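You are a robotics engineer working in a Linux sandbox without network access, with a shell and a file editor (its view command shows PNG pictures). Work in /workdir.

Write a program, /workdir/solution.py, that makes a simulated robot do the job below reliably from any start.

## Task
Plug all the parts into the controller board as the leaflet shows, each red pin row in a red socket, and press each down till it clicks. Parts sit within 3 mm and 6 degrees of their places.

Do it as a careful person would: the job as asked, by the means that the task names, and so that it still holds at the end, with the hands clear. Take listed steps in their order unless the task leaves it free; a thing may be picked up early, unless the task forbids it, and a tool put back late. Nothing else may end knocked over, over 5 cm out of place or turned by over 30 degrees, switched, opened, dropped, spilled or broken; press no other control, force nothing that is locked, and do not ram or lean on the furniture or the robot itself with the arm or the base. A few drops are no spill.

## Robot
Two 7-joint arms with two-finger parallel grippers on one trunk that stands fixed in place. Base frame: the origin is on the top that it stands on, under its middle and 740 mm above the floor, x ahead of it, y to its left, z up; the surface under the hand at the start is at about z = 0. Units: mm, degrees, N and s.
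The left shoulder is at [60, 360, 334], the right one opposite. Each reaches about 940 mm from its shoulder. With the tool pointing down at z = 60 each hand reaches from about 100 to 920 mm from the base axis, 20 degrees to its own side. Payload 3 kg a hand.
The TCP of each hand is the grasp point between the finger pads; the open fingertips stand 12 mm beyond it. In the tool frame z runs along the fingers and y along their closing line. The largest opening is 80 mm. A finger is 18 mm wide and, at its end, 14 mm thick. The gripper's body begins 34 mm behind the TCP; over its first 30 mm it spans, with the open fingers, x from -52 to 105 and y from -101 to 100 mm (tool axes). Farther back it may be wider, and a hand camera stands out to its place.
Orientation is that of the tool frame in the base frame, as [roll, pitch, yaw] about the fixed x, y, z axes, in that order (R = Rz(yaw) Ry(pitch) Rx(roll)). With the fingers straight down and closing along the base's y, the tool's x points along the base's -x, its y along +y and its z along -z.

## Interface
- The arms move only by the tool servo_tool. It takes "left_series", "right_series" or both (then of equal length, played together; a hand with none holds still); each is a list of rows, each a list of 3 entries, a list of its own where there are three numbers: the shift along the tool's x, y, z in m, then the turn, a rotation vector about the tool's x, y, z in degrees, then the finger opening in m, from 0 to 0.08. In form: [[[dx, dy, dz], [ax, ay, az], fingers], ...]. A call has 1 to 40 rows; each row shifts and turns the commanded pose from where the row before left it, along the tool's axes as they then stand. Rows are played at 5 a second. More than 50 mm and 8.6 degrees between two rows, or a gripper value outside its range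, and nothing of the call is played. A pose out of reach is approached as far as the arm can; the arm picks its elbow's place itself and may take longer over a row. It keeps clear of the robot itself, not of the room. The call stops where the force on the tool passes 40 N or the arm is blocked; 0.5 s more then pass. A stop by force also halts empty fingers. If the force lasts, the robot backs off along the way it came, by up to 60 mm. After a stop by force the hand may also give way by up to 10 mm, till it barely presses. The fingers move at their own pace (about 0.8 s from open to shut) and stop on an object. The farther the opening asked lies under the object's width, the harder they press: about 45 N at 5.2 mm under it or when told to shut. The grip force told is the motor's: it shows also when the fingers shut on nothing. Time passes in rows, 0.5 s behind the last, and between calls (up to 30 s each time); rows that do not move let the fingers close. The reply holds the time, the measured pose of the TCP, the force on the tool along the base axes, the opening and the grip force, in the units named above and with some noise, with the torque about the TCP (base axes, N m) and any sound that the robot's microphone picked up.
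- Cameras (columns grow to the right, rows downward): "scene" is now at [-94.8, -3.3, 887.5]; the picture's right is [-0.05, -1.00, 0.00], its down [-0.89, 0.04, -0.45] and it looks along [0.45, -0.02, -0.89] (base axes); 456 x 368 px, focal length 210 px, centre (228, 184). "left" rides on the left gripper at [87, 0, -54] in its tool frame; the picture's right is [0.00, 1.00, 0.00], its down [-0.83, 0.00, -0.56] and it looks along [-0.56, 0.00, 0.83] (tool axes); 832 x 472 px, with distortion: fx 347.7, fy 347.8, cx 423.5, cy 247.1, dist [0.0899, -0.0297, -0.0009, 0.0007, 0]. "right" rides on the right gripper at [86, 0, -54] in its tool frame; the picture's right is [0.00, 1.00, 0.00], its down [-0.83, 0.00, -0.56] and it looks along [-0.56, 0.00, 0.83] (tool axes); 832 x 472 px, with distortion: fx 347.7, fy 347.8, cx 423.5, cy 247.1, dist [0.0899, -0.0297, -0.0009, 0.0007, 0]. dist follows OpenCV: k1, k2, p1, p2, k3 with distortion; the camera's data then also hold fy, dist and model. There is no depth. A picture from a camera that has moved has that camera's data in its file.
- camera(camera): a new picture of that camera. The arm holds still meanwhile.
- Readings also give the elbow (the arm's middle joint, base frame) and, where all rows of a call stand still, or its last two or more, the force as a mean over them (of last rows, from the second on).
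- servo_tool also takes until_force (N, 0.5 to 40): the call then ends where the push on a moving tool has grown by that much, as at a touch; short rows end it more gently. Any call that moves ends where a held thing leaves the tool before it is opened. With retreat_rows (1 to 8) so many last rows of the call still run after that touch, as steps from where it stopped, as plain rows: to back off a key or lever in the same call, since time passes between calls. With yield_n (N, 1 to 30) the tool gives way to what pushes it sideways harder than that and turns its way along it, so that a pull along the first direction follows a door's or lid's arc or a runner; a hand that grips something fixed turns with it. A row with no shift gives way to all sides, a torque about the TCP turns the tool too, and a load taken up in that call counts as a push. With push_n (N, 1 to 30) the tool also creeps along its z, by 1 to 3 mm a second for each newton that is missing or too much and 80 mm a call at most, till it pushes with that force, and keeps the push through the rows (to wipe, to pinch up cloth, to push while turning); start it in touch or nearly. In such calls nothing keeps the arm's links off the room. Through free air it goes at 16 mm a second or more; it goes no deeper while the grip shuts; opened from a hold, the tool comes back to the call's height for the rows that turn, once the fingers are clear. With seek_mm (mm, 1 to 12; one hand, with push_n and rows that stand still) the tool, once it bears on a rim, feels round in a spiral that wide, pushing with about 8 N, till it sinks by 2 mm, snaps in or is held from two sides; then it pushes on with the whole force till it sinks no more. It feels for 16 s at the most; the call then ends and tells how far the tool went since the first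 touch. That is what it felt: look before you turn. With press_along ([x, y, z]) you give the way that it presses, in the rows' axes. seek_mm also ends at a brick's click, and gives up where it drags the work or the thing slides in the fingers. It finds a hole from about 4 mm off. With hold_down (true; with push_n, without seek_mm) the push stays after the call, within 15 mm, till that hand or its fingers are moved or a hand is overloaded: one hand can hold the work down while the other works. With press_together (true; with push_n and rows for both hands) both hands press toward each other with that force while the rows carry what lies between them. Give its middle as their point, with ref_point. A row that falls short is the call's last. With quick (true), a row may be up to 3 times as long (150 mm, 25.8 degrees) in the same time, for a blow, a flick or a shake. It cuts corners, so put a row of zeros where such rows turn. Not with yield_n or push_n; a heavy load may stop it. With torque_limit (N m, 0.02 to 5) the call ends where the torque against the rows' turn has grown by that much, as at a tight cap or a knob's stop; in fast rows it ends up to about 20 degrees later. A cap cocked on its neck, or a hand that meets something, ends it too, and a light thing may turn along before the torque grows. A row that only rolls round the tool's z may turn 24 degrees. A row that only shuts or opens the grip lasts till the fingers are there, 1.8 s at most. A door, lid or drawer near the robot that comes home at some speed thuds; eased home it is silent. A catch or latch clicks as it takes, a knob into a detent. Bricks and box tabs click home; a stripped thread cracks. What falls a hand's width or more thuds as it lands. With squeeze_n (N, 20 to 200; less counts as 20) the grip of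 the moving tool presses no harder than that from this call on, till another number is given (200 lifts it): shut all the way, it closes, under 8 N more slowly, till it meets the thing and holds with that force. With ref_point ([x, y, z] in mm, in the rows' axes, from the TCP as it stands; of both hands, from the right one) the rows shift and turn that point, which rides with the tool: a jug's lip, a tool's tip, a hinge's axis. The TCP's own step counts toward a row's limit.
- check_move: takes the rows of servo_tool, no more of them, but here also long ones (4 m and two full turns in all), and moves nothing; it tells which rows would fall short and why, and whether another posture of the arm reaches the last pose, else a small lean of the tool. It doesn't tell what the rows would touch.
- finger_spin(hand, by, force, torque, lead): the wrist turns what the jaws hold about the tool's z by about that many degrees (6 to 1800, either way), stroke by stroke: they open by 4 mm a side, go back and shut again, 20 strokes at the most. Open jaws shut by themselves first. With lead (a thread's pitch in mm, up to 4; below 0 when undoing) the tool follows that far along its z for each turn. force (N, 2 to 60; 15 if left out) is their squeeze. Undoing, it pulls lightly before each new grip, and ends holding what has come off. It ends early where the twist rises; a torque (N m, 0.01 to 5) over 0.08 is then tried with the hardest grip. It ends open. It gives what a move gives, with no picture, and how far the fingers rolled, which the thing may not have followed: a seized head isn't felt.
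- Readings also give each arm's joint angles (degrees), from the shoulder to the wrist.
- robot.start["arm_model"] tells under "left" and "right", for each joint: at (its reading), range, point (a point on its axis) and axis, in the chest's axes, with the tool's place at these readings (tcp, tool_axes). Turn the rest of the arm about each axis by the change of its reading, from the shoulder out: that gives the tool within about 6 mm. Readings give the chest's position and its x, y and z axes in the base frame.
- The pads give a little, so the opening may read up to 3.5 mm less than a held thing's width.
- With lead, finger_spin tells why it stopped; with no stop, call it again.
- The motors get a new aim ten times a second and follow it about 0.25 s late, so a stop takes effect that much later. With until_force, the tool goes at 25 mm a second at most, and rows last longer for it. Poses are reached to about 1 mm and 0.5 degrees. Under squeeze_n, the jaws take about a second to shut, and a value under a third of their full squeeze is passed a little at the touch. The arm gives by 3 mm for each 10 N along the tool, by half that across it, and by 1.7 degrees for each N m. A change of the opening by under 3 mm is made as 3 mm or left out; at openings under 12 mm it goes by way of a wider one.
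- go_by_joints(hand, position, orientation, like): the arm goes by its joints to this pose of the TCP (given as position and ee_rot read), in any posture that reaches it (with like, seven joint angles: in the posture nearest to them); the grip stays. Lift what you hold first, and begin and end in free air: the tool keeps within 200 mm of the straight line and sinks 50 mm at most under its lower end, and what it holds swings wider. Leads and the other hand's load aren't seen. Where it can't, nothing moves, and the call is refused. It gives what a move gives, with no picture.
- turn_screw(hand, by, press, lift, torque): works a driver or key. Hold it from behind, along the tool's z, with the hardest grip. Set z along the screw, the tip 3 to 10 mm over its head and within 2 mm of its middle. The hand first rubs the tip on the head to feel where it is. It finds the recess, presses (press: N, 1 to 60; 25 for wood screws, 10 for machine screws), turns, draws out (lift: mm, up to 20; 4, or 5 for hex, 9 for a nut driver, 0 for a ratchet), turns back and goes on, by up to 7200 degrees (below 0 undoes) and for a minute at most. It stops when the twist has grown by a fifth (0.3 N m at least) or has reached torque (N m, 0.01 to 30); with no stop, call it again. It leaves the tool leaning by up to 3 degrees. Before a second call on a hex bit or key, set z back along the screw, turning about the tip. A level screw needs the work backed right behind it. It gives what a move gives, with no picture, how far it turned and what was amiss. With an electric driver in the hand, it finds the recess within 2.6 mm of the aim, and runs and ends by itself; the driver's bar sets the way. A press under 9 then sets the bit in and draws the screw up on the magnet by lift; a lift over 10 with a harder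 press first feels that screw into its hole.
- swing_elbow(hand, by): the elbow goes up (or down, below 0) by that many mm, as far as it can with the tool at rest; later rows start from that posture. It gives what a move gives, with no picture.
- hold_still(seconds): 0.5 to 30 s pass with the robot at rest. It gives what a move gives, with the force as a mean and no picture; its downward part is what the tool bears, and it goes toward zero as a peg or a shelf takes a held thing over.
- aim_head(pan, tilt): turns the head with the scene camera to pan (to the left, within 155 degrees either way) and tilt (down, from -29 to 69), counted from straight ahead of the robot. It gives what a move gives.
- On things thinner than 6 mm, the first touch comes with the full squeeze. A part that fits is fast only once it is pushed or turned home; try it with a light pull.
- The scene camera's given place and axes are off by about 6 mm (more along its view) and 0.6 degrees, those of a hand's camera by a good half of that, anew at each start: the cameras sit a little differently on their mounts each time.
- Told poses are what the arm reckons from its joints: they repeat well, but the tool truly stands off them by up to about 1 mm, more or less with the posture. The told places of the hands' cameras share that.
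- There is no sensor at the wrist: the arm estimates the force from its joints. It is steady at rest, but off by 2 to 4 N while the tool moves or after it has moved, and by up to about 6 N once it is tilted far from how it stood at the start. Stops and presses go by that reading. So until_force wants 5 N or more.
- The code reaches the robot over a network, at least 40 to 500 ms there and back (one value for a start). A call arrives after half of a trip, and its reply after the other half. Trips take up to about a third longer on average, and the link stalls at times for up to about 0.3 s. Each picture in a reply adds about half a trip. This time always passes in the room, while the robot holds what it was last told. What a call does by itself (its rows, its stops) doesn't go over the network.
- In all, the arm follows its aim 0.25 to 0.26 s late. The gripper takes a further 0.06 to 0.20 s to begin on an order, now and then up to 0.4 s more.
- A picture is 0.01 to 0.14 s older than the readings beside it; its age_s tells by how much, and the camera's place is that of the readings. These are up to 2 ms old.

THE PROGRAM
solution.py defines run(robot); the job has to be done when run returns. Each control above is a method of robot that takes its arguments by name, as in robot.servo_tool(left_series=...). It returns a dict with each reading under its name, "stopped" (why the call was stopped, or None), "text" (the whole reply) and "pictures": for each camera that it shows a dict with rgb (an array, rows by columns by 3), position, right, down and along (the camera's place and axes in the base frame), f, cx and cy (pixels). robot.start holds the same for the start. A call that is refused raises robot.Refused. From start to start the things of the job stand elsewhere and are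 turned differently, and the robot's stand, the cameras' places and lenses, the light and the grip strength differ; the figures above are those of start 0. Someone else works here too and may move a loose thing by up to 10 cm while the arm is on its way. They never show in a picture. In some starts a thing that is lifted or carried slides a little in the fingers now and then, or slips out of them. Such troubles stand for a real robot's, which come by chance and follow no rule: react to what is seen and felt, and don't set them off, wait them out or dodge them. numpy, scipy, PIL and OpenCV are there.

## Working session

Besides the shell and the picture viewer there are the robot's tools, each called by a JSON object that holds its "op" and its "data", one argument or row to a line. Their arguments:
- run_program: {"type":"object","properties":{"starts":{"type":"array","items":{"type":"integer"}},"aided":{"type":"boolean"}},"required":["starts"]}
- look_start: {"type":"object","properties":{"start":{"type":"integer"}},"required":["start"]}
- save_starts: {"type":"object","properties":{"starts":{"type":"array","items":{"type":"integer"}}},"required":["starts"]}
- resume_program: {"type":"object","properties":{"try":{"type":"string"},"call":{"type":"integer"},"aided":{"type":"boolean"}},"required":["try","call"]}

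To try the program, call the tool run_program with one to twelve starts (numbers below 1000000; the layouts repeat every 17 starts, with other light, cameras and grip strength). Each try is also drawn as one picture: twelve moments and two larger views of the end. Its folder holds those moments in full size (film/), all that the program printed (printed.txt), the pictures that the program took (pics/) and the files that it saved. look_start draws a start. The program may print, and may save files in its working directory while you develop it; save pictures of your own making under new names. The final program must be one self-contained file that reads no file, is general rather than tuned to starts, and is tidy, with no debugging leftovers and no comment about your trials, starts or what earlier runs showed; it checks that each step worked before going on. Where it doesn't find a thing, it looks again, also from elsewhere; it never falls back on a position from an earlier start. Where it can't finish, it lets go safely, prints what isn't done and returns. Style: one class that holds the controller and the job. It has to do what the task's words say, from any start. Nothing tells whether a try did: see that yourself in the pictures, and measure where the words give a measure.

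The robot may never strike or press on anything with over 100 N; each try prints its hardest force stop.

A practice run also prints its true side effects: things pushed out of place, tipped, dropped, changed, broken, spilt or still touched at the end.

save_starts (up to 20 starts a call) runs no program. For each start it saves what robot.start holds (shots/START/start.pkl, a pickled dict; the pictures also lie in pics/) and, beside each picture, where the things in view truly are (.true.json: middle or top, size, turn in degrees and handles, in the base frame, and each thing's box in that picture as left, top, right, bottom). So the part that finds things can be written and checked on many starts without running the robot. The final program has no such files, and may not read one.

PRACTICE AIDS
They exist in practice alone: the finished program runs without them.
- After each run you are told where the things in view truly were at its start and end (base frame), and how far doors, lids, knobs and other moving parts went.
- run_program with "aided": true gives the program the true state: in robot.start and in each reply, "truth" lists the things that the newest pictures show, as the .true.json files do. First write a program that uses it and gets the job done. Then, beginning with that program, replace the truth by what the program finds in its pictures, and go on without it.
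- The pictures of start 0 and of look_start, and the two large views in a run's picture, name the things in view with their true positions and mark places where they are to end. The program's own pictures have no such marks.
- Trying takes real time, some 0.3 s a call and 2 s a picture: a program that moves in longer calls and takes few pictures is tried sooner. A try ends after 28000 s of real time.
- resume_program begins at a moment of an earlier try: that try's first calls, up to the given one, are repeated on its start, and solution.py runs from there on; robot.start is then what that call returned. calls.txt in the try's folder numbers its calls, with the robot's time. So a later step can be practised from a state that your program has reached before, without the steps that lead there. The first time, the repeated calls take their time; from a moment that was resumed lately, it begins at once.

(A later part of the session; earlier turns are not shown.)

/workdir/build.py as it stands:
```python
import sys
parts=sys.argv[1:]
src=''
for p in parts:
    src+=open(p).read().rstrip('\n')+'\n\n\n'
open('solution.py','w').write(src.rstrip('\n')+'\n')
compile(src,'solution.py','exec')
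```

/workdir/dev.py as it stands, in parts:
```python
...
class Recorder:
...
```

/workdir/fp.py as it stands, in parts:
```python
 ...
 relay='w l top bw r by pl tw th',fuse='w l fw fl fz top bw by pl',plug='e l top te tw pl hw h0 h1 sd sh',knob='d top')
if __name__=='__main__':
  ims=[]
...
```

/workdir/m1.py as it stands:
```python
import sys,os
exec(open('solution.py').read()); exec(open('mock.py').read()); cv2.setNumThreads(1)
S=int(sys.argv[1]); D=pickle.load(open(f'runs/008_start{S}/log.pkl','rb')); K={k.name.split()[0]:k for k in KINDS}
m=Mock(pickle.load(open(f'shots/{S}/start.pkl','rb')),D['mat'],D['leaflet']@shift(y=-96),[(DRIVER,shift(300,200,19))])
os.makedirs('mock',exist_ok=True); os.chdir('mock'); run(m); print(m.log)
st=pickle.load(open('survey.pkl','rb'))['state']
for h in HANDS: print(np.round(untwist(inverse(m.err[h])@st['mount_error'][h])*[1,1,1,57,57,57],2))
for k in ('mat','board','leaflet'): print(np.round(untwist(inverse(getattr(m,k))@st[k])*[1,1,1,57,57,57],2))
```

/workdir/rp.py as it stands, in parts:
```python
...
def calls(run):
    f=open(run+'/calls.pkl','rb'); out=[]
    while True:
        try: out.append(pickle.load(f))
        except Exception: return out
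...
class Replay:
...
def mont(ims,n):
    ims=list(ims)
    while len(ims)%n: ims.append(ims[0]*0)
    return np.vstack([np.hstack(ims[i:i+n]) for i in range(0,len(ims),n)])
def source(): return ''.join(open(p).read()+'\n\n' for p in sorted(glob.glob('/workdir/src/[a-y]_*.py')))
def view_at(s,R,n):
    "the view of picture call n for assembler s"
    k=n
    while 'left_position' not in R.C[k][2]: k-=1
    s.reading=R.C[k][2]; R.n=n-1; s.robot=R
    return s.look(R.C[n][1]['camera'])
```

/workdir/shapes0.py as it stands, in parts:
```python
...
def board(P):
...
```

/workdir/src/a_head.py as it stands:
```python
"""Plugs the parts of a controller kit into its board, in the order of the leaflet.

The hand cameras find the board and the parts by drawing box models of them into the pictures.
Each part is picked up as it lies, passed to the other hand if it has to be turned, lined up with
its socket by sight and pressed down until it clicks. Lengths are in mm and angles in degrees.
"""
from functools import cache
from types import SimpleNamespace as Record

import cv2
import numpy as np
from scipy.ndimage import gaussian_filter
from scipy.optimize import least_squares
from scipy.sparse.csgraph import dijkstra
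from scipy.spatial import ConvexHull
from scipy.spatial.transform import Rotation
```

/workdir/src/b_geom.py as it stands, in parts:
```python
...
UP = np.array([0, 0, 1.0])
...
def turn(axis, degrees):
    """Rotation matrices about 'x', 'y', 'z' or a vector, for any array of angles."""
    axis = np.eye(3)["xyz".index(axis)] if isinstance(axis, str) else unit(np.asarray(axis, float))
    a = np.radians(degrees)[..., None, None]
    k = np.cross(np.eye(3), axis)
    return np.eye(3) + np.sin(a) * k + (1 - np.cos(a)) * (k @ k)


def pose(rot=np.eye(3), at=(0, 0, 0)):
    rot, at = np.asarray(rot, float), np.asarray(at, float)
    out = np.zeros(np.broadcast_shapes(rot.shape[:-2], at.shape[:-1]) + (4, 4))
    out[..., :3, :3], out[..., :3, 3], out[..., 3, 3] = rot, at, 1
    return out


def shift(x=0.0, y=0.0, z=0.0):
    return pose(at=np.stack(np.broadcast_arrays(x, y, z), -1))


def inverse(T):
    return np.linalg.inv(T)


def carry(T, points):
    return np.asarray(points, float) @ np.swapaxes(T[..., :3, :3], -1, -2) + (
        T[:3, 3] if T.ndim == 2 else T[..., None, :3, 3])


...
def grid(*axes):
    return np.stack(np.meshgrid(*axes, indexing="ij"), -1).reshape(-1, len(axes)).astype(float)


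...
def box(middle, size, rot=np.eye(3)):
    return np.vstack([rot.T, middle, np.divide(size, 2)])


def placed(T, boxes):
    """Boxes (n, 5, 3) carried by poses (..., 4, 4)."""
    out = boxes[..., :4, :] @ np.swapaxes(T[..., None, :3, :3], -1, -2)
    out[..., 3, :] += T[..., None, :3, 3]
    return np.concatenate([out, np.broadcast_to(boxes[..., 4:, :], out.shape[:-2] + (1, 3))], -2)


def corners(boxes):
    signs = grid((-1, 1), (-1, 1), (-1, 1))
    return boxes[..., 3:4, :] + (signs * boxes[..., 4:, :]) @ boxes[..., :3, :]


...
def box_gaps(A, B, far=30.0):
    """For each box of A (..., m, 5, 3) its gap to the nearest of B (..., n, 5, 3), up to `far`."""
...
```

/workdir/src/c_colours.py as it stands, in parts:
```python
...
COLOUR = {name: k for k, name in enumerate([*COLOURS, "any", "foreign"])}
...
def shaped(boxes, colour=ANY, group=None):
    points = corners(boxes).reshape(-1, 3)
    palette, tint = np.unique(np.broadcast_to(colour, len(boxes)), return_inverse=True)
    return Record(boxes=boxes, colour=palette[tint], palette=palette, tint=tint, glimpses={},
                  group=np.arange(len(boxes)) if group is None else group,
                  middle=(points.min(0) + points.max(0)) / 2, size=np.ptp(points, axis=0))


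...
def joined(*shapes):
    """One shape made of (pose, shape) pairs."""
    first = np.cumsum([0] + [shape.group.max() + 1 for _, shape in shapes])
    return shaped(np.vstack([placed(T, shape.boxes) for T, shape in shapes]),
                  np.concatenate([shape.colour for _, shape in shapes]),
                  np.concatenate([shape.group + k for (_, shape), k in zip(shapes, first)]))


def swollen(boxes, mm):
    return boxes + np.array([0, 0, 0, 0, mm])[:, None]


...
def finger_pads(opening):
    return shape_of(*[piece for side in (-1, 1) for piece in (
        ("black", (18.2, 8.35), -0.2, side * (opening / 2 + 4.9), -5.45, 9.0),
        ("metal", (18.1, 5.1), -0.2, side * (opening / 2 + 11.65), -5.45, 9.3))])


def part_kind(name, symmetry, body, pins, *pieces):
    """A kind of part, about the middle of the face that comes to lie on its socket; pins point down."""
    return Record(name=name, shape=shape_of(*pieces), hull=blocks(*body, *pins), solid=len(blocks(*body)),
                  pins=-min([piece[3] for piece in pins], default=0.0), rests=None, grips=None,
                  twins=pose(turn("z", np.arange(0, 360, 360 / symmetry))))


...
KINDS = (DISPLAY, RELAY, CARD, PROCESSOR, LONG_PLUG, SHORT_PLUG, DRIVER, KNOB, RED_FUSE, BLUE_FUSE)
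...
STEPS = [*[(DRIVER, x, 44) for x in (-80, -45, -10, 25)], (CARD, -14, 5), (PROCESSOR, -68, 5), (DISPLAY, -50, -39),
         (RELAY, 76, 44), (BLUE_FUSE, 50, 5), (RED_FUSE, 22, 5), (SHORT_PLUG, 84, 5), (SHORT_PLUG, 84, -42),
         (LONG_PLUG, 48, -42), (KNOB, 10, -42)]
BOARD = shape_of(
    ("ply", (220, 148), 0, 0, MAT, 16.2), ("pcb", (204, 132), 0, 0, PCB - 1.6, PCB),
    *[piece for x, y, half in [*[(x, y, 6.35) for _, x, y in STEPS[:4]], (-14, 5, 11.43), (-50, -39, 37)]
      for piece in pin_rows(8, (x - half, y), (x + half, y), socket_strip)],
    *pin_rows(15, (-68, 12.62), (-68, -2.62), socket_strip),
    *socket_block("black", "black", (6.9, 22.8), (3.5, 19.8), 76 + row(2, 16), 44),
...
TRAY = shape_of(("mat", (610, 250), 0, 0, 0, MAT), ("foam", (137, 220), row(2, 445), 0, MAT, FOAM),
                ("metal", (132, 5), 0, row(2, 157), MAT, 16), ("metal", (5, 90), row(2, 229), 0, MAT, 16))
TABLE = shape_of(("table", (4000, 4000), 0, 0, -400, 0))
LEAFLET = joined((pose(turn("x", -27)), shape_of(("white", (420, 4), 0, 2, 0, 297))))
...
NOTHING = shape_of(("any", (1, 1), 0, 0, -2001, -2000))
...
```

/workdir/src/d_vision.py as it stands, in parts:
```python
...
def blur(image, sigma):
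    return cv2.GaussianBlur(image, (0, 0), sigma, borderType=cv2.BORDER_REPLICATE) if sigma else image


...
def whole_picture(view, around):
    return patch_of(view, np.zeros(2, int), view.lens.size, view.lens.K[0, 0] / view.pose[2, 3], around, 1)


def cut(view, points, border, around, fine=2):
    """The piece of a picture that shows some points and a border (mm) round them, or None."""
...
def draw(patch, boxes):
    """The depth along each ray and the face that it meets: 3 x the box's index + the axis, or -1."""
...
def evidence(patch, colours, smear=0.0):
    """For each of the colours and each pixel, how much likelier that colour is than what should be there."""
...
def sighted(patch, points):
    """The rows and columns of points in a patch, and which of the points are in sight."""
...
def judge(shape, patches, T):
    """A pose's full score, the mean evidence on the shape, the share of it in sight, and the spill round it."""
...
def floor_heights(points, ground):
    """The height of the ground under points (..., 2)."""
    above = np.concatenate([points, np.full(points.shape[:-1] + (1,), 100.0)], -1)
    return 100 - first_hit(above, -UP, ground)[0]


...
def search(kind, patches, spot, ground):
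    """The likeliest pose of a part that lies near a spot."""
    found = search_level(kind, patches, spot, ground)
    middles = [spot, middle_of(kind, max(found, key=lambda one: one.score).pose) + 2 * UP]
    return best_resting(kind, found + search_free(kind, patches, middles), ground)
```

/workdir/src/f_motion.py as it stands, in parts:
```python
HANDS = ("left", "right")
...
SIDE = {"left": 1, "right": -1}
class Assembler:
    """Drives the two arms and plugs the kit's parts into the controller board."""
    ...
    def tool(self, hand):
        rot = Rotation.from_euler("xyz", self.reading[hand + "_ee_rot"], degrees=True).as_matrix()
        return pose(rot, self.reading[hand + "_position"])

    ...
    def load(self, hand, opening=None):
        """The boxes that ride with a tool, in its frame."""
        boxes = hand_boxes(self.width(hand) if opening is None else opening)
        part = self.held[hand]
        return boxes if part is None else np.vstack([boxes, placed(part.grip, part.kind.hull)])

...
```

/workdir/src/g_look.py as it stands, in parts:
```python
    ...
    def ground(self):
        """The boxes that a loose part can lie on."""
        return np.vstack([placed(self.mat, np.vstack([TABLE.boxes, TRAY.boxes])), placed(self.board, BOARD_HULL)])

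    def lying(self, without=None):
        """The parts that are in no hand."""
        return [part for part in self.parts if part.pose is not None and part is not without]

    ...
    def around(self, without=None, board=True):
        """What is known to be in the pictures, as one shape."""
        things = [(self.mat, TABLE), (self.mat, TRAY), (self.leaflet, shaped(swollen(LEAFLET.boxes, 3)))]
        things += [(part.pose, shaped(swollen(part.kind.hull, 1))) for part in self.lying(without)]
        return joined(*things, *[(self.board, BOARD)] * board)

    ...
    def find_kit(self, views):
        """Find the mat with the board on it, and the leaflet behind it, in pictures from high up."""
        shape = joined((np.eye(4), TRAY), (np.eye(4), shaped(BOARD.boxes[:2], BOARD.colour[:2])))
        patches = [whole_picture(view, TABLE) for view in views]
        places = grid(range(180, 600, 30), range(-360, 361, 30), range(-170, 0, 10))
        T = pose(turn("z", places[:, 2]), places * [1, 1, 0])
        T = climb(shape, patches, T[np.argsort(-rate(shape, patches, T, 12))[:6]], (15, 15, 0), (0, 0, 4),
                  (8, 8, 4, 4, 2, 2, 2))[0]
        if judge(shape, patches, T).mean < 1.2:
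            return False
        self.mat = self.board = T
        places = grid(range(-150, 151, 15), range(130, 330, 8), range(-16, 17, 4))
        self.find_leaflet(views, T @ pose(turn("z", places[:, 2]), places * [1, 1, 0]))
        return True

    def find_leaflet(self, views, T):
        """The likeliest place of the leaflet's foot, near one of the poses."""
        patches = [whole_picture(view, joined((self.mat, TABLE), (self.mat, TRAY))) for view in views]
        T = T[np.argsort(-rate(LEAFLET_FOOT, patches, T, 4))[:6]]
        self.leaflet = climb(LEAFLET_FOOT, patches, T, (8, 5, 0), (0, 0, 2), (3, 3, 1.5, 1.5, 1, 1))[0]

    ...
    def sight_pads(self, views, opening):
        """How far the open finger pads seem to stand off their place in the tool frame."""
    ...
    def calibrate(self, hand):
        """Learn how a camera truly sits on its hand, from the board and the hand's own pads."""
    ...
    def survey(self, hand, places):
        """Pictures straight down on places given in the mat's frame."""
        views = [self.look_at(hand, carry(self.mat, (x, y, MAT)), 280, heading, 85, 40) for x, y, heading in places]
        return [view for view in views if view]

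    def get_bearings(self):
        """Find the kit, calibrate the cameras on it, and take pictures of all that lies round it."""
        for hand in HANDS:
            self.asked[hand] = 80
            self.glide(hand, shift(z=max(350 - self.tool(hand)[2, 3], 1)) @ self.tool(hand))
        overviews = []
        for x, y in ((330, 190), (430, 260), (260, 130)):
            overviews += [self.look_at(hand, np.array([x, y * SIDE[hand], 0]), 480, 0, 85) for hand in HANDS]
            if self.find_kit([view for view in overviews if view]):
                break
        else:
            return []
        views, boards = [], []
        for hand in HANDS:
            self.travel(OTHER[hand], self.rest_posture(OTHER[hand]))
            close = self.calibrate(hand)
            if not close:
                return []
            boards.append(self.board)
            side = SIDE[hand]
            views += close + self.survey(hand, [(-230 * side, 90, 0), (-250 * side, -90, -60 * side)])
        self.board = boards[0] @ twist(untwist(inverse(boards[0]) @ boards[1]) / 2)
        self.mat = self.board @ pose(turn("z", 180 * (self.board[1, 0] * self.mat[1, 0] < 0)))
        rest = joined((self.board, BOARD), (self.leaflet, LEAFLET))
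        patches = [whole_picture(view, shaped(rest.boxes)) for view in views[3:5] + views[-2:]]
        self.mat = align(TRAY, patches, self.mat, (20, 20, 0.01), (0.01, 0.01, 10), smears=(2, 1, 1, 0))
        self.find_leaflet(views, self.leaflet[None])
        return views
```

```bash
cd /workdir && export OMP_NUM_THREADS=1 OPENBLAS_NUM_THREADS=1 && python3 - <<'E'
p='src/g_look.py'; s=open(p).read()
s=s.replace('''        places = grid(range(-150, 151, 15), range(130, 330, 8), range(-16, 17, 4))
        self.find_leaflet(views, T @ pose(turn("z", places[:, 2]), places * [1, 1, 0]))
''','''        self.find_leaflet(views)
''')
s=s.replace('''    def find_leaflet(self, views, T):
        """The likeliest place of the leaflet's foot, near one of the poses."""
''','''    def find_leaflet(self, views):
        """Find the line behind the mat where the bare table ends and the leaflet begins."""
        places = grid(range(-150, 151, 20), range(134, 330, 8), range(-16, 17, 4))
        T = self.mat @ pose(turn("z", places[:, 2]), places * [1, 1, 0])
''')
s=s.replace("self.find_leaflet(views, self.leaflet[None])","self.find_leaflet(views[3:5] + views[-2:])")
s=s.replace('''        rest = joined((self.board, BOARD), (self.leaflet, LEAFLET))
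        patches = [whole_picture(view, shaped(rest.boxes)) for view in views[3:5] + views[-2:]]
''','''        patches = [whole_picture(view, shaped(placed(self.board, BOARD.boxes[:2]))) for view in wide]
''').replace("self.find_leaflet(views[3:5] + views[-2:])\n        return views","self.find_leaflet(wide)\n        return near + wide")
s=s.replace("views, boards = [], []\n        for hand in HANDS:","near, wide, boards = [], [], []\n        for hand in HANDS:")
s=s.replace('''            close = self.calibrate(hand)
            if not close:
                return []
            boards.append(self.board)
            side = SIDE[hand]
            views += close + self.survey(hand, [(-230 * side, 90, 0), (-250 * side, -90, -60 * side)])
''','''            views, side = self.calibrate(hand), SIDE[hand]
            if not views:
                return []
            boards.append(self.board)
            near += views
            wide += self.survey(hand, [(-250 * side, -90, -60 * side), (-230 * side, 90, 0)])
''')
s=s.replace("judge(shape, patches, T).mean < 1.2","judge(shape, patches, T).mean < 0.8")
open(p,'w').write(s)
E
cat > src/h_stock.py <<'E'
    # ----- finding the parts -----

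    def missing(self):
        """The kinds of which fewer parts are known than the leaflet asks for, once for each lacking part."""
        return [kind for kind in KINDS for _ in range(sum(step[0] is kind for step in STEPS)
                                                      - sum(part.kind is kind for part in self.parts))]

    def top_view(self, views):
        """Points a little over the ground, 2 mm apart, and how much each colour stands out there."""
        xs, ys = np.arange(-540, 541, 2), np.arange(-320, 321, 2)
        points = carry(self.mat, grid(xs, ys, [0]))
        on_mat = (np.abs(grid(xs, ys)) < TRAY.size[:2] / 2).all(1)
        points[on_mat, 2] = floor_heights(points[on_mat, :2], self.ground()[:8])
        points[:, 2] += 7
        total, weights, around = np.zeros((len(COLOUR), len(points)), np.float32), 1e-6, self.around()
        for view in views:
            patch = whole_picture(view, around)
            v, u, seen = sighted(patch, points)
            weight = seen * (200 / np.linalg.norm(points - view.pose[:3, 3], axis=1)).astype(np.float32) ** 2
            total += np.maximum(evidence(patch, range(len(COLOUR)))[:, v, u], 0) * weight
            weights = weights + weight
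        return points.reshape(len(xs), len(ys), 3), (total / weights).reshape(-1, len(xs), len(ys))

    def note_clutter(self, points, colours):
        """Whatever stands out and is broader than any part is something to keep off."""
        broad = cv2.morphologyEx((blur(colours[COLOUR["foreign"]], 1) > 1.8).astype(np.uint8), cv2.MORPH_OPEN,
                                 cv2.getStructuringElement(cv2.MORPH_ELLIPSE, (27, 27)))
        cells = points[7::15, 7::15][broad[7::15, 7::15] > 0]
        self.clutter = np.array([box((x, y, 20), (36, 36, 40), self.mat[:3, :3]) for x, y, _ in cells]).reshape(-1, 5, 3)

    def patches_at(self, views, spot, kind, without=None, count=3):
        """The clearest few pictures of the place where a part may be."""
        room, around, found = corners(box(spot, [0.8 * np.linalg.norm(kind.shape.size)] * 3)), self.around(without), []
        for view in sorted(views, key=lambda view: np.linalg.norm(view.pose[:3, 3] - spot)):
            patch = cut(view, room, 3, around) if len(found) < count else None
            if patch and sighted(patch, spot + 4 * UP + grid((-6, 0, 6), (-6, 0, 6), [0]))[2].mean() > 0.6:
                found.append(patch)
        return found

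    def take_stock(self, views, first=False):
        """Add the missing parts that the pictures show, the surest first."""
        tried = {}
        for least in (1.7, 1.7, 1.3, 0.9):
            if not self.missing():
                break
            points, colours = self.top_view(views)
            if first and not tried:
                self.note_clutter(points, colours)
                points, colours = self.top_view(views)
            offers = []
            for kind in [kind for kind in KINDS if kind in self.missing()]:
                heat = blur(colours[kind.shape.palette].max(0) + colours[kind.shape.colour[0]], kind.shape.size.min() / 7)
                for _ in range(self.missing().count(kind) + 1):
                    peak = np.unravel_index(heat.argmax(), heat.shape)
                    if heat[peak] < 0.4:
                        break
                    heat[np.linalg.norm(points - points[peak], axis=-1) < 0.8 * kind.shape.size.max()] = 0
                    if (kind.name, peak) not in tried:
                        patches = self.patches_at(views, points[peak], kind)
                        tried[kind.name, peak] = patches and search(kind, patches, points[peak], self.ground())
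                    offers += [(kind, tried[kind.name, peak])] * bool(patches)
            for kind, found in sorted(offers, key=lambda offer: -offer[1].worth):
                others = np.vstack([NOTHING.boxes, *[placed(part.pose, part.kind.hull) for part in self.lying()]])
                if (kind in self.missing() and found.mean - found.spill > least
                        and box_gaps(placed(found.pose, kind.hull), others).min() > -2):
                    self.parts.append(Record(kind=kind, pose=found.pose, grip=None, step=None, seen=found))
E
python3 - <<'E'
p='/workdir/src/h_stock.py'; s=open(p).read()
s=s.replace("offers += [(kind, tried[kind.name, peak])] * bool(patches)","offers += [(kind, tried[kind.name, peak])] if tried[kind.name, peak] else []")
open(p,'w').write(s)
p='/workdir/src/g_look.py'; s=open(p).read()
s=s.replace('''        things = [(self.mat, TABLE), (self.mat, TRAY), (self.leaflet, shaped(swollen(LEAFLET.boxes, 3)))]
''','''        things = [(self.mat, TABLE), (self.mat, TRAY),
                  (np.eye(4), shaped(np.vstack([placed(self.leaflet, swollen(LEAFLET.boxes, 3)), self.clutter])))]
''')
open(p,'w').write(s)
p='/workdir/src/c_colours.py'; s=open(p).read()
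s=s.replace('''def part_kind(name, symmetry, body, pins, *pieces):
    """A kind of part, about the middle of the face that comes to lie on its socket; pins point down."""
    return Record(name=name,''','''class Thing(Record):
    """A record that equals only itself."""
    __eq__, __ne__, __hash__ = object.__eq__, object.__ne__, object.__hash__


def part_kind(name, symmetry, body, pins, *pieces):
    """A kind of part, about the middle of the face that comes to lie on its socket; pins point down."""
    return Record(name=name,''') if 0 else s
open(p,'w').write(s)
p='/workdir/src/a_head.py'; s=open(p).read()
s=s.replace("from types import SimpleNamespace as Record\n","")
s=s.rstrip('\n')+'''


class Record:
    """A bundle of named values."""

    def __init__(self, **values):
        vars(self).update(values)
'''
open(p,'w').write(s)
E
python3 build.py src/[a-h]_*.py dev.py e5.py; cat > e5.py <<'E'
def run(robot):
    R=Recorder(robot); s=Assembler(R); V=s.get_bearings()
    print(len(V),s.reading['time'])
E
python3 build.py src/[a-h]_*.py dev.py e5.py; sed -i '/^st=/,$d' m1.py; python3 m1.py 8
```

```text
10 35.7597602318427
[]
```

{"op": "run_program", "data": {
  "starts": [26,27,28,29,30,31,32,33,34],
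  "aided": true
}}

```text
start 26: the program ran to its end; ended at 52 s after 29 calls; force stops 0; side effects: none; picture: runs/012_start26/film.png
truly, at the start (base frame, mm): stepper driver middle [388.0, 476.0, 7.0], turned 54.0 degrees; stepper driver middle [439.0, 261.0, 17.0], turned 170.0 degrees; stepper driver middle [353.0, 340.0, 24.0], turned -90.0 degrees; processor module middle [303.0, 368.0, 20.0], turned -90.0 degrees; display module middle [247.0, 362.0, 22.0], turned -90.0 degrees; heater relay middle [415.0, -50.0, 28.0], turned -90.0 degrees; blue fuse middle [480.0, 0.0, 2.0], turned 29.0 degrees; controller leaflet middle [632.0, 134.0, 133.0], turned -89.0 degrees; controller board middle [333.0, 140.0, 27.0], turned -90.0 degrees; controller kit board middle [333.0, 140.0, 10.0], turned -90.0 degrees
truly, at the end (base frame, mm): stepper driver middle [388.0, 476.0, 7.0], turned 54.0 degrees; stepper driver middle [439.0, 261.0, 17.0], turned 170.0 degrees; stepper driver middle [353.0, 340.0, 24.0], turned -90.0 degrees; processor module middle [303.0, 368.0, 20.0], turned -90.0 degrees; card reader middle [415.0, -115.0, 19.0], turned 0.0 degrees; display module middle [247.0, 362.0, 22.0], turned -90.0 degrees; heater relay middle [415.0, -50.0, 28.0], turned -90.0 degrees; red fuse middle [429.0, 156.0, 12.0], turned 35.0 degrees; blue fuse middle [480.0, 0.0, 2.0], turned 29.0 degrees; short terminal plug middle [375.0, -180.0, 7.0], turned -135.0 degrees; menu knob middle [245.0, -52.0, 27.0], turned -90.0 degrees; yellow duster middle [513.0, -332.0, 23.0], its own corners [[556.0, -310.0, 1.0], [474.0, -233.0, 1.0], [529.0, -282.0, 31.0], [515.0, -418.0, 1.0]], 21% lying open; controller leaflet middle [632.0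, 134.0, 133.0], turned -89.0 degrees; controller board middle [333.0, 140.0, 27.0], turned -90.0 degrees; controller kit board middle [333.0, 140.0, 10.0], turned -90.0 degrees
10 52.3

start 27: the program ran to its end; ended at 60 s after 28 calls; force stops 0; side effects: none; picture: runs/012_start27/film.png
truly, at the start (base frame, mm): stepper driver middle [422.0, 346.0, 11.0], turned -176.0 degrees; stepper driver middle [438.0, 182.0, 7.0], turned -26.0 degrees; processor module middle [253.0, 268.0, 20.0], turned -90.0 degrees; display module middle [197.0, 262.0, 22.0], turned -90.0 degrees; heater relay middle [365.0, -150.0, 28.0], turned -90.0 degrees; red fuse middle [418.0, 36.0, 2.0], turned -180.0 degrees; long terminal plug middle [249.0, -153.0, 22.0], turned -90.0 degrees; controller leaflet middle [577.0, 29.0, 133.0], turned -91.0 degrees; controller board middle [283.0, 40.0, 27.0], turned -90.0 degrees; controller kit board middle [283.0, 40.0, 10.0], turned -90.0 degrees
truly, at the end (base frame, mm): stepper driver middle [422.0, 346.0, 11.0], turned -176.0 degrees; stepper driver middle [438.0, 182.0, 7.0], turned -26.0 degrees; stepper driver middle [214.0, 376.0, 7.0], turned 72.0 degrees; stepper driver middle [303.0, 240.0, 24.0], turned -90.0 degrees; processor module middle [253.0, 268.0, 20.0], turned -90.0 degrees; card reader middle [387.0, -270.0, 11.0], turned -88.0 degrees; display module middle [197.0, 262.0, 22.0], turned -90.0 degrees; heater relay middle [365.0, -150.0, 28.0], turned -90.0 degrees; red fuse middle [418.0, 36.0, 2.0], turned -180.0 degrees; blue fuse middle [305.0, -182.0, 22.0], turned -90.0 degrees; long terminal plug middle [249.0, -153.0, 22.0], turned -90.0 degrees; short terminal plug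 middle [293.0, -281.0, 7.0], turned -175.0 degrees; menu knob middle [195.0, -152.0, 27.0], turned -90.0 degrees; controller leaflet middle [577.0, 29.0, 133.0], turned -91.0 degrees; yellow duster middle [463.0, -432.0, 23.0], its own corners [[506.0, -410.0, 1.0], [423.0, -333.0, 1.0], [479.0, -382.0, 31.0], [465.0, -518.0, 1.0]], 21% lying open; controller board middle [283.0, 40.0, 27.0], turned -90.0 degrees
10 59.4

start 28: the program ran to its end; ended at 50 s after 28 calls; force stops 0; side effects: none; picture: runs/012_start28/film.png
truly, at the start (base frame, mm): stepper driver middle [449.0, 81.0, 17.0], turned -87.0 degrees; processor module middle [303.0, 168.0, 20.0], turned -90.0 degrees; card reader middle [464.0, -350.0, 11.0], turned 122.0 degrees; display module middle [247.0, 162.0, 22.0], turned -90.0 degrees; heater relay middle [439.0, -198.0, 23.0], turned -13.0 degrees; blue fuse middle [489.0, -200.0, 2.0], turned 146.0 degrees; controller leaflet middle [620.0, -55.0, 133.0], turned -87.0 degrees; controller board middle [333.0, -60.0, 27.0], turned -90.0 degrees; controller kit board middle [333.0, -60.0, 10.0], turned -90.0 degrees; yellow duster middle [513.0, -532.0, 23.0], its own corners [[556.0, -510.0, 1.0], [473.0, -433.0, 1.0], [529.0, -482.0, 31.0], [515.0, -618.0, 1.0]], 21% lying open
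truly, at the end (base frame, mm): stepper driver middle [275.0, 282.0, 7.0], turned 174.0 degrees; stepper driver middle [411.0, 140.0, 24.0], turned -90.0 degrees; stepper driver middle [378.0, 257.0, 14.0], turned 175.0 degrees; stepper driver middle [449.0, 81.0, 17.0], turned -87.0 degrees; processor module middle [303.0, 168.0, 20.0], turned -90.0 degrees; card reader middle [464.0, -350.0, 11.0], turned 122.0 degrees; display module middle [247.0, 162.0, 22.0], turned -90.0 degrees; heater relay middle [439.0, -198.0, 23.0], turned -13.0 degrees; red fuse middle [390.0, -199.0, 12.0], turned -165.0 degrees; blue fuse middle [489.0, -200.0, 2.0], turned 146.0 degrees; long terminal plug middle [299.0, -253.0, 22.0], turned -90.0 degrees; short terminal plug middle [293.0, -423.0, 7.0], turned 71.0 degrees; menu knob middle [245.0, -252.0, 27.0], turned -90.0 degrees; controller leaflet middle [620.0, -55.0, 133.0], turned -87.0 degrees; controller board middle [333.0, -60.0, 27.0], turned -90.0 degrees; yellow duster middle [513.0, -532.0, 23.0], its own corners [[556.0, -510.0, 1.0], [473.0, -433.0, 1.0], [529.0, -482.0, 31.0], [515.0, -618.0, 1.0]], 21% lying open
10 49.5

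start 29: the program ran to its end; ended at 51 s after 28 calls; force stops 0; side effects: none; picture: runs/012_start29/film.png
truly, at the start (base frame, mm): stepper driver middle [453.0, 368.0, 9.0], turned 59.0 degrees; stepper driver middle [468.0, 205.0, 11.0], turned -173.0 degrees; display module middle [247.0, 262.0, 22.0], turned -90.0 degrees; red fuse middle [448.0, -89.0, 12.0], turned -105.0 degrees; controller leaflet middle [618.0, 50.0, 133.0], turned -91.0 degrees; controller board middle [333.0, 40.0, 27.0], turned -90.0 degrees; controller kit board middle [333.0, 40.0, 10.0], turned -90.0 degrees; yellow duster middle [513.0, -432.0, 23.0], its own corners [[556.0, -410.0, 1.0], [474.0, -333.0, 1.0], [529.0, -382.0, 31.0], [515.0, -518.0, 1.0]], 21% lying open
truly, at the end (base frame, mm): stepper driver middle [453.0, 368.0, 9.0], turned 59.0 degrees; stepper driver middle [411.0, 240.0, 24.0], turned -90.0 degrees; stepper driver middle [353.0, 295.0, 24.0], turned 0.0 degrees; stepper driver middle [468.0, 205.0, 11.0], turned -173.0 degrees; card reader middle [415.0, -215.0, 19.0], turned 0.0 degrees; display module middle [247.0, 262.0, 22.0], turned -90.0 degrees; heater relay middle [415.0, -150.0, 28.0], turned -90.0 degrees; red fuse middle [448.0, -89.0, 12.0], turned -105.0 degrees; blue fuse middle [355.0, -182.0, 22.0], turned -90.0 degrees; long terminal plug middle [299.0, -153.0, 22.0], turned -90.0 degrees; short terminal plug middle [299.0, -218.0, 22.0], turned -90.0 degrees; menu knob middle [245.0, -152.0, 27.0], turned -90.0 degrees; yellow duster middle [513.0, -432.0, 23.0], its own corners [[556.0, -410.0, 1.0], [474.0, -333.0, 1.0], [529.0, -382.0, 31.0], [515.0, -518.0, 1.0]], 21% lying open; controller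 board middle [333.0, 40.0, 27.0], turned -90.0 degrees; controller leaflet middle [618.0, 50.0, 133.0], turned -91.0 degrees; controller kit board middle [333.0, 40.0, 10.0], turned -90.0 degrees
10 51.1

start 30: the program ran to its end; ended at 58 s after 28 calls; force stops 0; side effects: none; picture: runs/012_start30/film.png
truly, at the start (base frame, mm): stepper driver middle [369.0, 368.0, 7.0], turned -77.0 degrees; stepper driver middle [476.0, 190.0, 11.0], turned 179.0 degrees; stepper driver middle [419.0, 352.0, 12.0], turned 88.0 degrees; processor module middle [303.0, 268.0, 20.0], turned -90.0 degrees; display module middle [211.0, 213.0, 17.0], turned -56.0 degrees; heater relay middle [415.0, -150.0, 28.0], turned -90.0 degrees; controller leaflet middle [626.0, 21.0, 133.0], turned -88.0 degrees
truly, at the end (base frame, mm): stepper driver middle [369.0, 368.0, 7.0], turned -77.0 degrees; stepper driver middle [476.0, 190.0, 11.0], turned 179.0 degrees; stepper driver middle [419.0, 352.0, 12.0], turned 88.0 degrees; stepper driver middle [353.0, 240.0, 24.0], turned -90.0 degrees; processor module middle [303.0, 268.0, 20.0], turned -90.0 degrees; card reader middle [415.0, -215.0, 19.0], turned 0.0 degrees; display module middle [211.0, 213.0, 17.0], turned -56.0 degrees; heater relay middle [415.0, -150.0, 28.0], turned -90.0 degrees; red fuse middle [454.0, -119.0, 12.0], turned -1.0 degrees; blue fuse middle [355.0, -182.0, 22.0], turned -90.0 degrees; long terminal plug middle [299.0, -153.0, 22.0], turned -90.0 degrees; short terminal plug middle [360.0, -300.0, 7.0], turned 88.0 degrees; short terminal plug middle [232.0, -305.0, 7.0], turned 39.0 degrees; menu knob middle [245.0, -152.0, 27.0], turned -90.0 degrees; controller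 leaflet middle [626.0, 21.0, 133.0], turned -88.0 degrees; yellow duster middle [513.0, -432.0, 23.0], its own corners [[556.0, -410.0, 1.0], [473.0, -333.0, 1.0], [529.0, -382.0, 31.0], [515.0, -518.0, 1.0]], 21% lying open
10 57.0

start 31: the program ran to its end; ended at 53 s after 28 calls; force stops 0; side effects: none; picture: runs/012_start31/film.png
truly, at the start (base frame, mm): stepper driver middle [446.0, -17.0, 17.0], turned 83.0 degrees; processor module middle [303.0, 68.0, 20.0], turned -90.0 degrees; card reader middle [473.0, -473.0, 6.0], turned 97.0 degrees; display module middle [247.0, 62.0, 22.0], turned -90.0 degrees; heater relay middle [451.0, -299.0, 23.0], turned 13.0 degrees; red fuse middle [457.0, -181.0, 12.0], turned 67.0 degrees; blue fuse middle [386.0, -302.0, 12.0], turned -154.0 degrees; long terminal plug middle [299.0, -353.0, 22.0], turned -90.0 degrees; short terminal plug middle [381.0, -479.0, 7.0], turned 120.0 degrees; controller leaflet middle [621.0, -176.0, 133.0], turned -89.0 degrees; controller board middle [333.0, -160.0, 27.0], turned -90.0 degrees; yellow duster middle [513.0, -632.0, 23.0], its own corners [[556.0, -610.0, 1.0], [474.0, -533.0, 1.0], [529.0, -582.0, 31.0], [515.0, -718.0, 1.0]], 21% lying open; controller kit board middle [333.0, -160.0, 10.0], turned -90.0 degrees
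truly, at the end (base frame, mm): stepper driver middle [446.0, -17.0, 17.0], turned 83.0 degrees; stepper driver middle [448.0, 144.0, 17.0], turned -156.0 degrees; stepper driver middle [353.0, 40.0, 24.0], turned -90.0 degrees; processor module middle [303.0, 68.0, 20.0], turned -90.0 degrees; card reader middle [473.0, -473.0, 6.0], turned 97.0 degrees; display module middle [247.0, 62.0, 22.0], turned -90.0 degrees; heater relay middle [451.0, -299.0, 23.0], turned 13.0 degrees; red fuse middle [457.0, -181.0, 12.0], turned 67.0 degrees; blue fuse middle [386.0, -302.0, 12.0], turned -154.0 degrees; long terminal plug middle [299.0, -353.0, 22.0], turned -90.0 degrees; short terminal plug middle [381.0, -479.0, 7.0], turned 120.0 degrees; menu knob middle [245.0, -352.0, 27.0], turned -90.0 degrees; controller leaflet middle [621.0, -176.0, 133.0], turned -89.0 degrees; yellow duster middle [513.0, -632.0, 23.0], its own corners [[556.0, -610.0, 1.0], [474.0, -533.0, 1.0], [529.0, -582.0, 31.0], [515.0, -718.0, 1.0]], 21% lying open; controller board middle [333.0, -160.0, 27.0], turned -90.0 degrees; controller kit board middle [333.0, -160.0, 10.0], turned -90.0 degrees
10 52.3

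start 32: the program ran to its end; ended at 54 s after 28 calls; force stops 0; side effects: none; picture: runs/012_start32/film.png
truly, at the start (base frame, mm): stepper driver middle [450.0, 379.0, 7.0], turned 123.0 degrees; stepper driver middle [437.0, 184.0, 17.0], turned -3.0 degrees; processor module middle [303.0, 268.0, 20.0], turned -90.0 degrees; display module middle [247.0, 262.0, 22.0], turned -90.0 degrees; heater relay middle [481.0, -102.0, 13.0], turned 21.0 degrees; controller leaflet middle [628.0, 21.0, 133.0], turned -89.0 degrees; controller board middle [333.0, 40.0, 27.0], turned -90.0 degrees; controller kit board middle [333.0, 40.0, 10.0], turned -90.0 degrees
truly, at the end (base frame, mm): stepper driver middle [450.0, 379.0, 7.0], turned 123.0 degrees; stepper driver middle [368.0, 182.0, 17.0], turned 12.0 degrees; stepper driver middle [345.0, 365.0, 7.0], turned 175.0 degrees; stepper driver middle [437.0, 184.0, 17.0], turned -3.0 degrees; processor module middle [303.0, 268.0, 20.0], turned -90.0 degrees; card reader middle [459.0, -256.0, 11.0], turned 134.0 degrees; display module middle [247.0, 262.0, 22.0], turned -90.0 degrees; heater relay middle [481.0, -102.0, 13.0], turned 21.0 degrees; red fuse middle [355.0, -138.0, 22.0], turned -90.0 degrees; blue fuse middle [414.0, -103.0, 12.0], turned -151.0 degrees; long terminal plug middle [299.0, -153.0, 22.0], turned -90.0 degrees; short terminal plug middle [316.0, -348.0, 7.0], turned -152.0 degrees; menu knob middle [245.0, -152.0, 27.0], turned -90.0 degrees; controller leaflet middle [628.0, 21.0, 133.0], turned -89.0 degrees; yellow duster middle [513.0, -432.0, 23.0], its own corners [[556.0, -410.0, 1.0], [473.0, -333.0, 1.0], [529.0, -382.0, 31.0], [515.0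, -518.0, 1.0]], 21% lying open; controller board middle [333.0, 40.0, 27.0], turned -90.0 degrees
10 54.0

start 33: the program ran to its end; ended at 52 s after 28 calls; force stops 0; side effects: none; picture: runs/012_start33/film.png
truly, at the start (base frame, mm): stepper driver middle [459.0, 198.0, 15.0], turned 1.0 degrees; processor module middle [303.0, 268.0, 20.0], turned -90.0 degrees; display module middle [194.0, 219.0, 13.0], turned -90.0 degrees; heater relay middle [415.0, -150.0, 28.0], turned -90.0 degrees; controller leaflet middle [625.0, 28.0, 133.0], turned -90.0 degrees; yellow duster middle [513.0, -432.0, 23.0], its own corners [[556.0, -410.0, 1.0], [473.0, -333.0, 1.0], [529.0, -382.0, 31.0], [515.0, -518.0, 1.0]], 21% lying open; controller board middle [333.0, 40.0, 27.0], turned -90.0 degrees; controller kit board middle [333.0, 40.0, 10.0], turned -90.0 degrees
truly, at the end (base frame, mm): stepper driver middle [411.0, 295.0, 24.0], turned -90.0 degrees; stepper driver middle [346.0, 182.0, 17.0], turned 78.0 degrees; stepper driver middle [320.0, 356.0, 9.0], turned 107.0 degrees; stepper driver middle [459.0, 198.0, 15.0], turned 1.0 degrees; processor module middle [303.0, 268.0, 20.0], turned -90.0 degrees; card reader middle [496.0, -235.0, 6.0], turned -87.0 degrees; display module middle [194.0, 219.0, 13.0], turned -90.0 degrees; heater relay middle [415.0, -150.0, 28.0], turned -90.0 degrees; red fuse middle [423.0, -94.0, 12.0], turned 116.0 degrees; blue fuse middle [485.0, -172.0, 2.0], turned 77.0 degrees; long terminal plug middle [299.0, -153.0, 22.0], turned -90.0 degrees; short terminal plug middle [352.0, -299.0, 7.0], turned -81.0 degrees; short terminal plug middle [248.0, -286.0, 8.0], turned 169.0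 degrees; menu knob middle [245.0, -152.0, 27.0], turned -90.0 degrees; controller leaflet middle [625.0, 28.0, 133.0], turned -90.0 degrees; yellow duster middle [513.0, -432.0, 23.0], its own corners [[556.0, -410.0, 1.0], [473.0, -333.0, 1.0], [529.0, -382.0, 31.0], [515.0, -518.0, 1.0]], 21% lying open
10 52.0

start 34: the program ran to its end; ended at 62 s after 28 calls; force stops 0; side effects: none; picture: runs/012_start34/film.png
truly, at the start (base frame, mm): stepper driver middle [492.0, 163.0, 7.0], turned 45.0 degrees; processor module middle [303.0, 268.0, 20.0], turned -90.0 degrees; display module middle [247.0, 262.0, 22.0], turned -90.0 degrees; heater relay middle [478.0, -93.0, 13.0], turned -171.0 degrees; long terminal plug middle [198.0, -121.0, 13.0], turned -6.0 degrees; controller leaflet middle [612.0, 46.0, 133.0], turned -89.0 degrees
truly, at the end (base frame, mm): stepper driver middle [411.0, 295.0, 24.0], turned -90.0 degrees; stepper driver middle [492.0, 163.0, 7.0], turned 45.0 degrees; stepper driver middle [241.0, 361.0, 7.0], turned 68.0 degrees; stepper driver middle [434.0, 61.0, 17.0], turned -82.0 degrees; processor module middle [303.0, 268.0, 20.0], turned -90.0 degrees; card reader middle [467.0, -239.0, 11.0], turned 115.0 degrees; display module middle [247.0, 262.0, 22.0], turned -90.0 degrees; heater relay middle [478.0, -93.0, 13.0], turned -171.0 degrees; red fuse middle [425.0, -102.0, 12.0], turned -87.0 degrees; blue fuse middle [395.0, -95.0, 12.0], turned 157.0 degrees; long terminal plug middle [198.0, -121.0, 13.0], turned -6.0 degrees; short terminal plug middle [365.0, -353.0, 7.0], turned 165.0 degrees; short terminal plug middle [281.0, -305.0, 7.0], turned 118.0 degrees; menu knob middle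 [245.0, -152.0, 27.0], turned -90.0 degrees; controller leaflet middle [612.0, 46.0, 133.0], turned -89.0 degrees; yellow duster middle [513.0, -432.0, 23.0], its own corners [[556.0, -410.0, 1.0], [473.0, -333.0, 1.0], [529.0, -382.0, 31.0], [515.0, -518.0, 1.0]], 21% lying open
10 61.0
```

```bash
cd /workdir && export OMP_NUM_THREADS=1 OPENBLAS_NUM_THREADS=1
mkdir -p cache; cat > mkcache.py <<'E'
from rp import *
import multiprocessing as mp
exec(source()); np.set_printoptions(linewidth=200,suppress=True)
def one(S):
    run=f'runs/{"011" if S<26 else "012"}_start{S}'; R=Replay(run); s=Assembler(R); N=[k for k,c in enumerate(R.C) if c[0]=='camera']
    def look_at(hand,target,distance,*a):
        while True:
            n=N.pop(0)
            if (list(R.C[n][2]['pictures'].values())[0]['position'][2]>400)==(distance>400): return view_at(s,R,n)
    s.look_at=look_at; s.travel=s.glide=lambda *a,**k:True
    V=s.get_bearings(); truth={}
    for c in R.C:
        for t in c[2].get('truth',[]): truth[t['name'],tuple(np.round(np.array(t['centre'])/6))]=t
    for v in V: v.image=(v.image*255+.5).astype(np.uint8); v.lens=None
    st={k:v for k,v in vars(s).items() if k not in('robot','lens','look_at','travel','glide')}
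    pickle.dump(dict(views=V,state=st,light={h:s.lens[h].light for h in HANDS},truth=list(truth.values()),run=run),open(f'cache/{S}.pkl','wb'))
    L=[t for t in truth.values() if 'leaflet' in t['name']][0]; yaw=lambda T:np.degrees(np.arctan2(T[1,0],T[0,0]))
    return f"{S} {len(V)} mat {np.round(s.mat[:3,3],1)} {yaw(s.mat):.2f} board {np.round(s.board[:3,3]-s.mat[:3,3],1)} {yaw(s.board):.2f} leaf {np.round(carry(s.leaflet,(0,96,0))-L['centre'])[:2]} {yaw(s.leaflet)-L['yaw']:.1f} parts {len(truth)-4}"
with mp.Pool(2) as p: print('\n'.join(p.map(one,range(18,35),1)))
E
time python3 mkcache.py
```

```text
18 10 mat [332.6  40.8   0.3] -90.09 board [ 0.2 -0.   0. ] -89.87 leaf [ 2. -0.] -0.5 parts 14
19 10 mat [333.  -58.9   0.3] -90.09 board [-0.1  0.   0. ] -89.84 leaf [3. 2.] 1.0 parts 14
20 10 mat [332.7 -59.8  -3. ] -89.93 board [ 0.5  0.3 -0. ] -90.04 leaf [0. 0.] 1.5 parts 14
21 10 mat [333.1 139.    1. ] -89.91 board [ 0.  -0.1  0. ] -89.87 leaf [3. 2.] 0.8 parts 14
22 10 mat [333.1  39.2   0.2] -89.78 board [ 0.2 -0.1  0. ] -89.96 leaf [3. 2.] 0.7 parts 14
23 10 mat [282.5  -9.1   0.7] -90.08 board [ 0.1 -0.   0. ] -89.78 leaf [2. 3.] -0.4 parts 14
24 10 mat [332.3  39.5   0.5] -89.88 board [ 0.5 -0.2  0. ] -89.97 leaf [ 2. -0.] 0.1 parts 14
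25 10 mat [332.3  -9.7   0.3] -90.01 board [-0.1 -0.1  0. ] -90.12 leaf [1. 1.] -0.5 parts 14
26 10 mat [331.9 140.    0.5] -90.12 board [ 0.1 -0.1  0. ] -89.83 leaf [1. 1.] -0.8 parts 14
27 10 mat [282.2  39.5   0.6] -89.95 board [0.3 0.2 0. ] -90.08 leaf [ 2. -1.] 0.4 parts 14
28 10 mat [333.5 -60.7   0.1] -89.91 board [ 0.1 -0.1  0. ] -90.05 leaf [3. 1.] -0.2 parts 14
29 10 mat [332.2  39.3   0.3] -89.87 board [0.3 0.1 0. ] -90.08 leaf [ 0. -1.] 0.0 parts 14
30 10 mat [332.1  39.6   0.7] -89.92 board [0.  0.2 0. ] -89.68 leaf [ 1. -0.] -0.1 parts 14
31 10 mat [ 331.4 -161.    -4.1] -90.28 board [ 0.6  0.5 -0. ] -90.25 leaf [ -1. -12.] -0.2 parts 14
32 10 mat [332.   39.2   0.8] -89.92 board [-0.   0.1  0. ] -90.20 leaf [ 2. -1.] 0.7 parts 14
33 10 mat [333.   39.6  -0.1] -89.81 board [0.1 0.1 0. ] -89.88 leaf [3. 4.] -0.0 parts 14
34 10 mat [333.5  39.3  -3.3] -90.06 board [ 0.7  0.7 -0. ] -89.96 leaf [ 2. -3.] -1.1 parts 14
real	2m48.012s
user	5m3.320s
sys	0m7.462s
```

```bash
cd /workdir && export OMP_NUM_THREADS=1 OPENBLAS_NUM_THREADS=1 && cat >> rp.py <<'E'
def show(v,shape,T,around,size=200,edges=True,border=3):
    g=sys.modules['__main__'].__dict__; cut,corners,placed,draw=(g[k] for k in('cut','corners','placed','draw'))
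    p=cut(v,corners(placed(T,shape.boxes)),border,around,fine=4)
    if p is None: return np.zeros((size,size,3),np.uint8)
    d,f=draw(p,placed(T,shape.boxes)); lab=np.where((f>=0)&(d<p.hidden),shape.group[f//3]*3+f%3+1,0).astype(np.float32)
    n=max(p.image.shape[:2]); z=size/n; im=cv2.resize(p.image,None,fx=z,fy=z,interpolation=cv2.INTER_CUBIC); lab=cv2.resize(lab,im.shape[1::-1],interpolation=cv2.INTER_NEAREST)
    e=(np.diff(lab,axis=0)[:,1:]!=0)|(np.diff(lab,axis=1)[1:]!=0); w=im[:-1,:-1]
    if edges: w[e]=w[e]*.5+np.array([0,.5,.5])
    out=np.zeros((size,size,3),np.float32); out[:im.shape[0],:im.shape[1]]=im[::-1,::-1][:size,:size]
    return (np.clip(out,0,1)**.75*255).astype(np.uint8)[...,::-1].copy()
def cached(S):
    g=sys.modules['__main__'].__dict__; D=pickle.load(open(f'/workdir/cache/{S}.pkl','rb')); R=Replay('/workdir/'+D['run']); s=g['Assembler'](R); vars(s).update(D['state'])
    for h in s.lens: s.lens[h].light=D['light'][h]
    for v in D['views']: v.image=v.image.astype(np.float32)/255; v.lens=s.lens[v.hand]
    return s,D['views'],D['truth']
E
cat > t5.py <<'E'
from rp import *
exec(source()); np.set_printoptions(linewidth=200,suppress=True)
ims=[]
for S in (20,31,34):
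    s,V,_=cached(S)
    for h in HANDS:
        vs=[v for v in V[:6] if v.hand==h]
        for v in vs: v.pose=v.pose@inverse(s.mount_error[h])
        t=s.sight_pads(vs,80); print(S,h,np.round(t,1)); P=finger_pads(80); one=shaped(P.boxes[:2],P.colour[:2])
        ims+=[show(v,one,v.tool@shift(*t),NOTHING,250,border=8) for v in [Record(**{**vars(v),'robot':NOTHING}) for v in vs]]
cv2.imwrite('pics/t.png',mont(ims,6))
E
python3 t5.py
```

```text
20 left [ -3.    0.7 -13.2]
20 right [ 4.6  3.4 -2.4]
31 left [-4.5 -3.1  3.7]
31 right [ -5.6   0.7 -12.8]
34 left [-0.3  1.5  0.4]
34 right [ -5.6  -0.1 -12.4]
```

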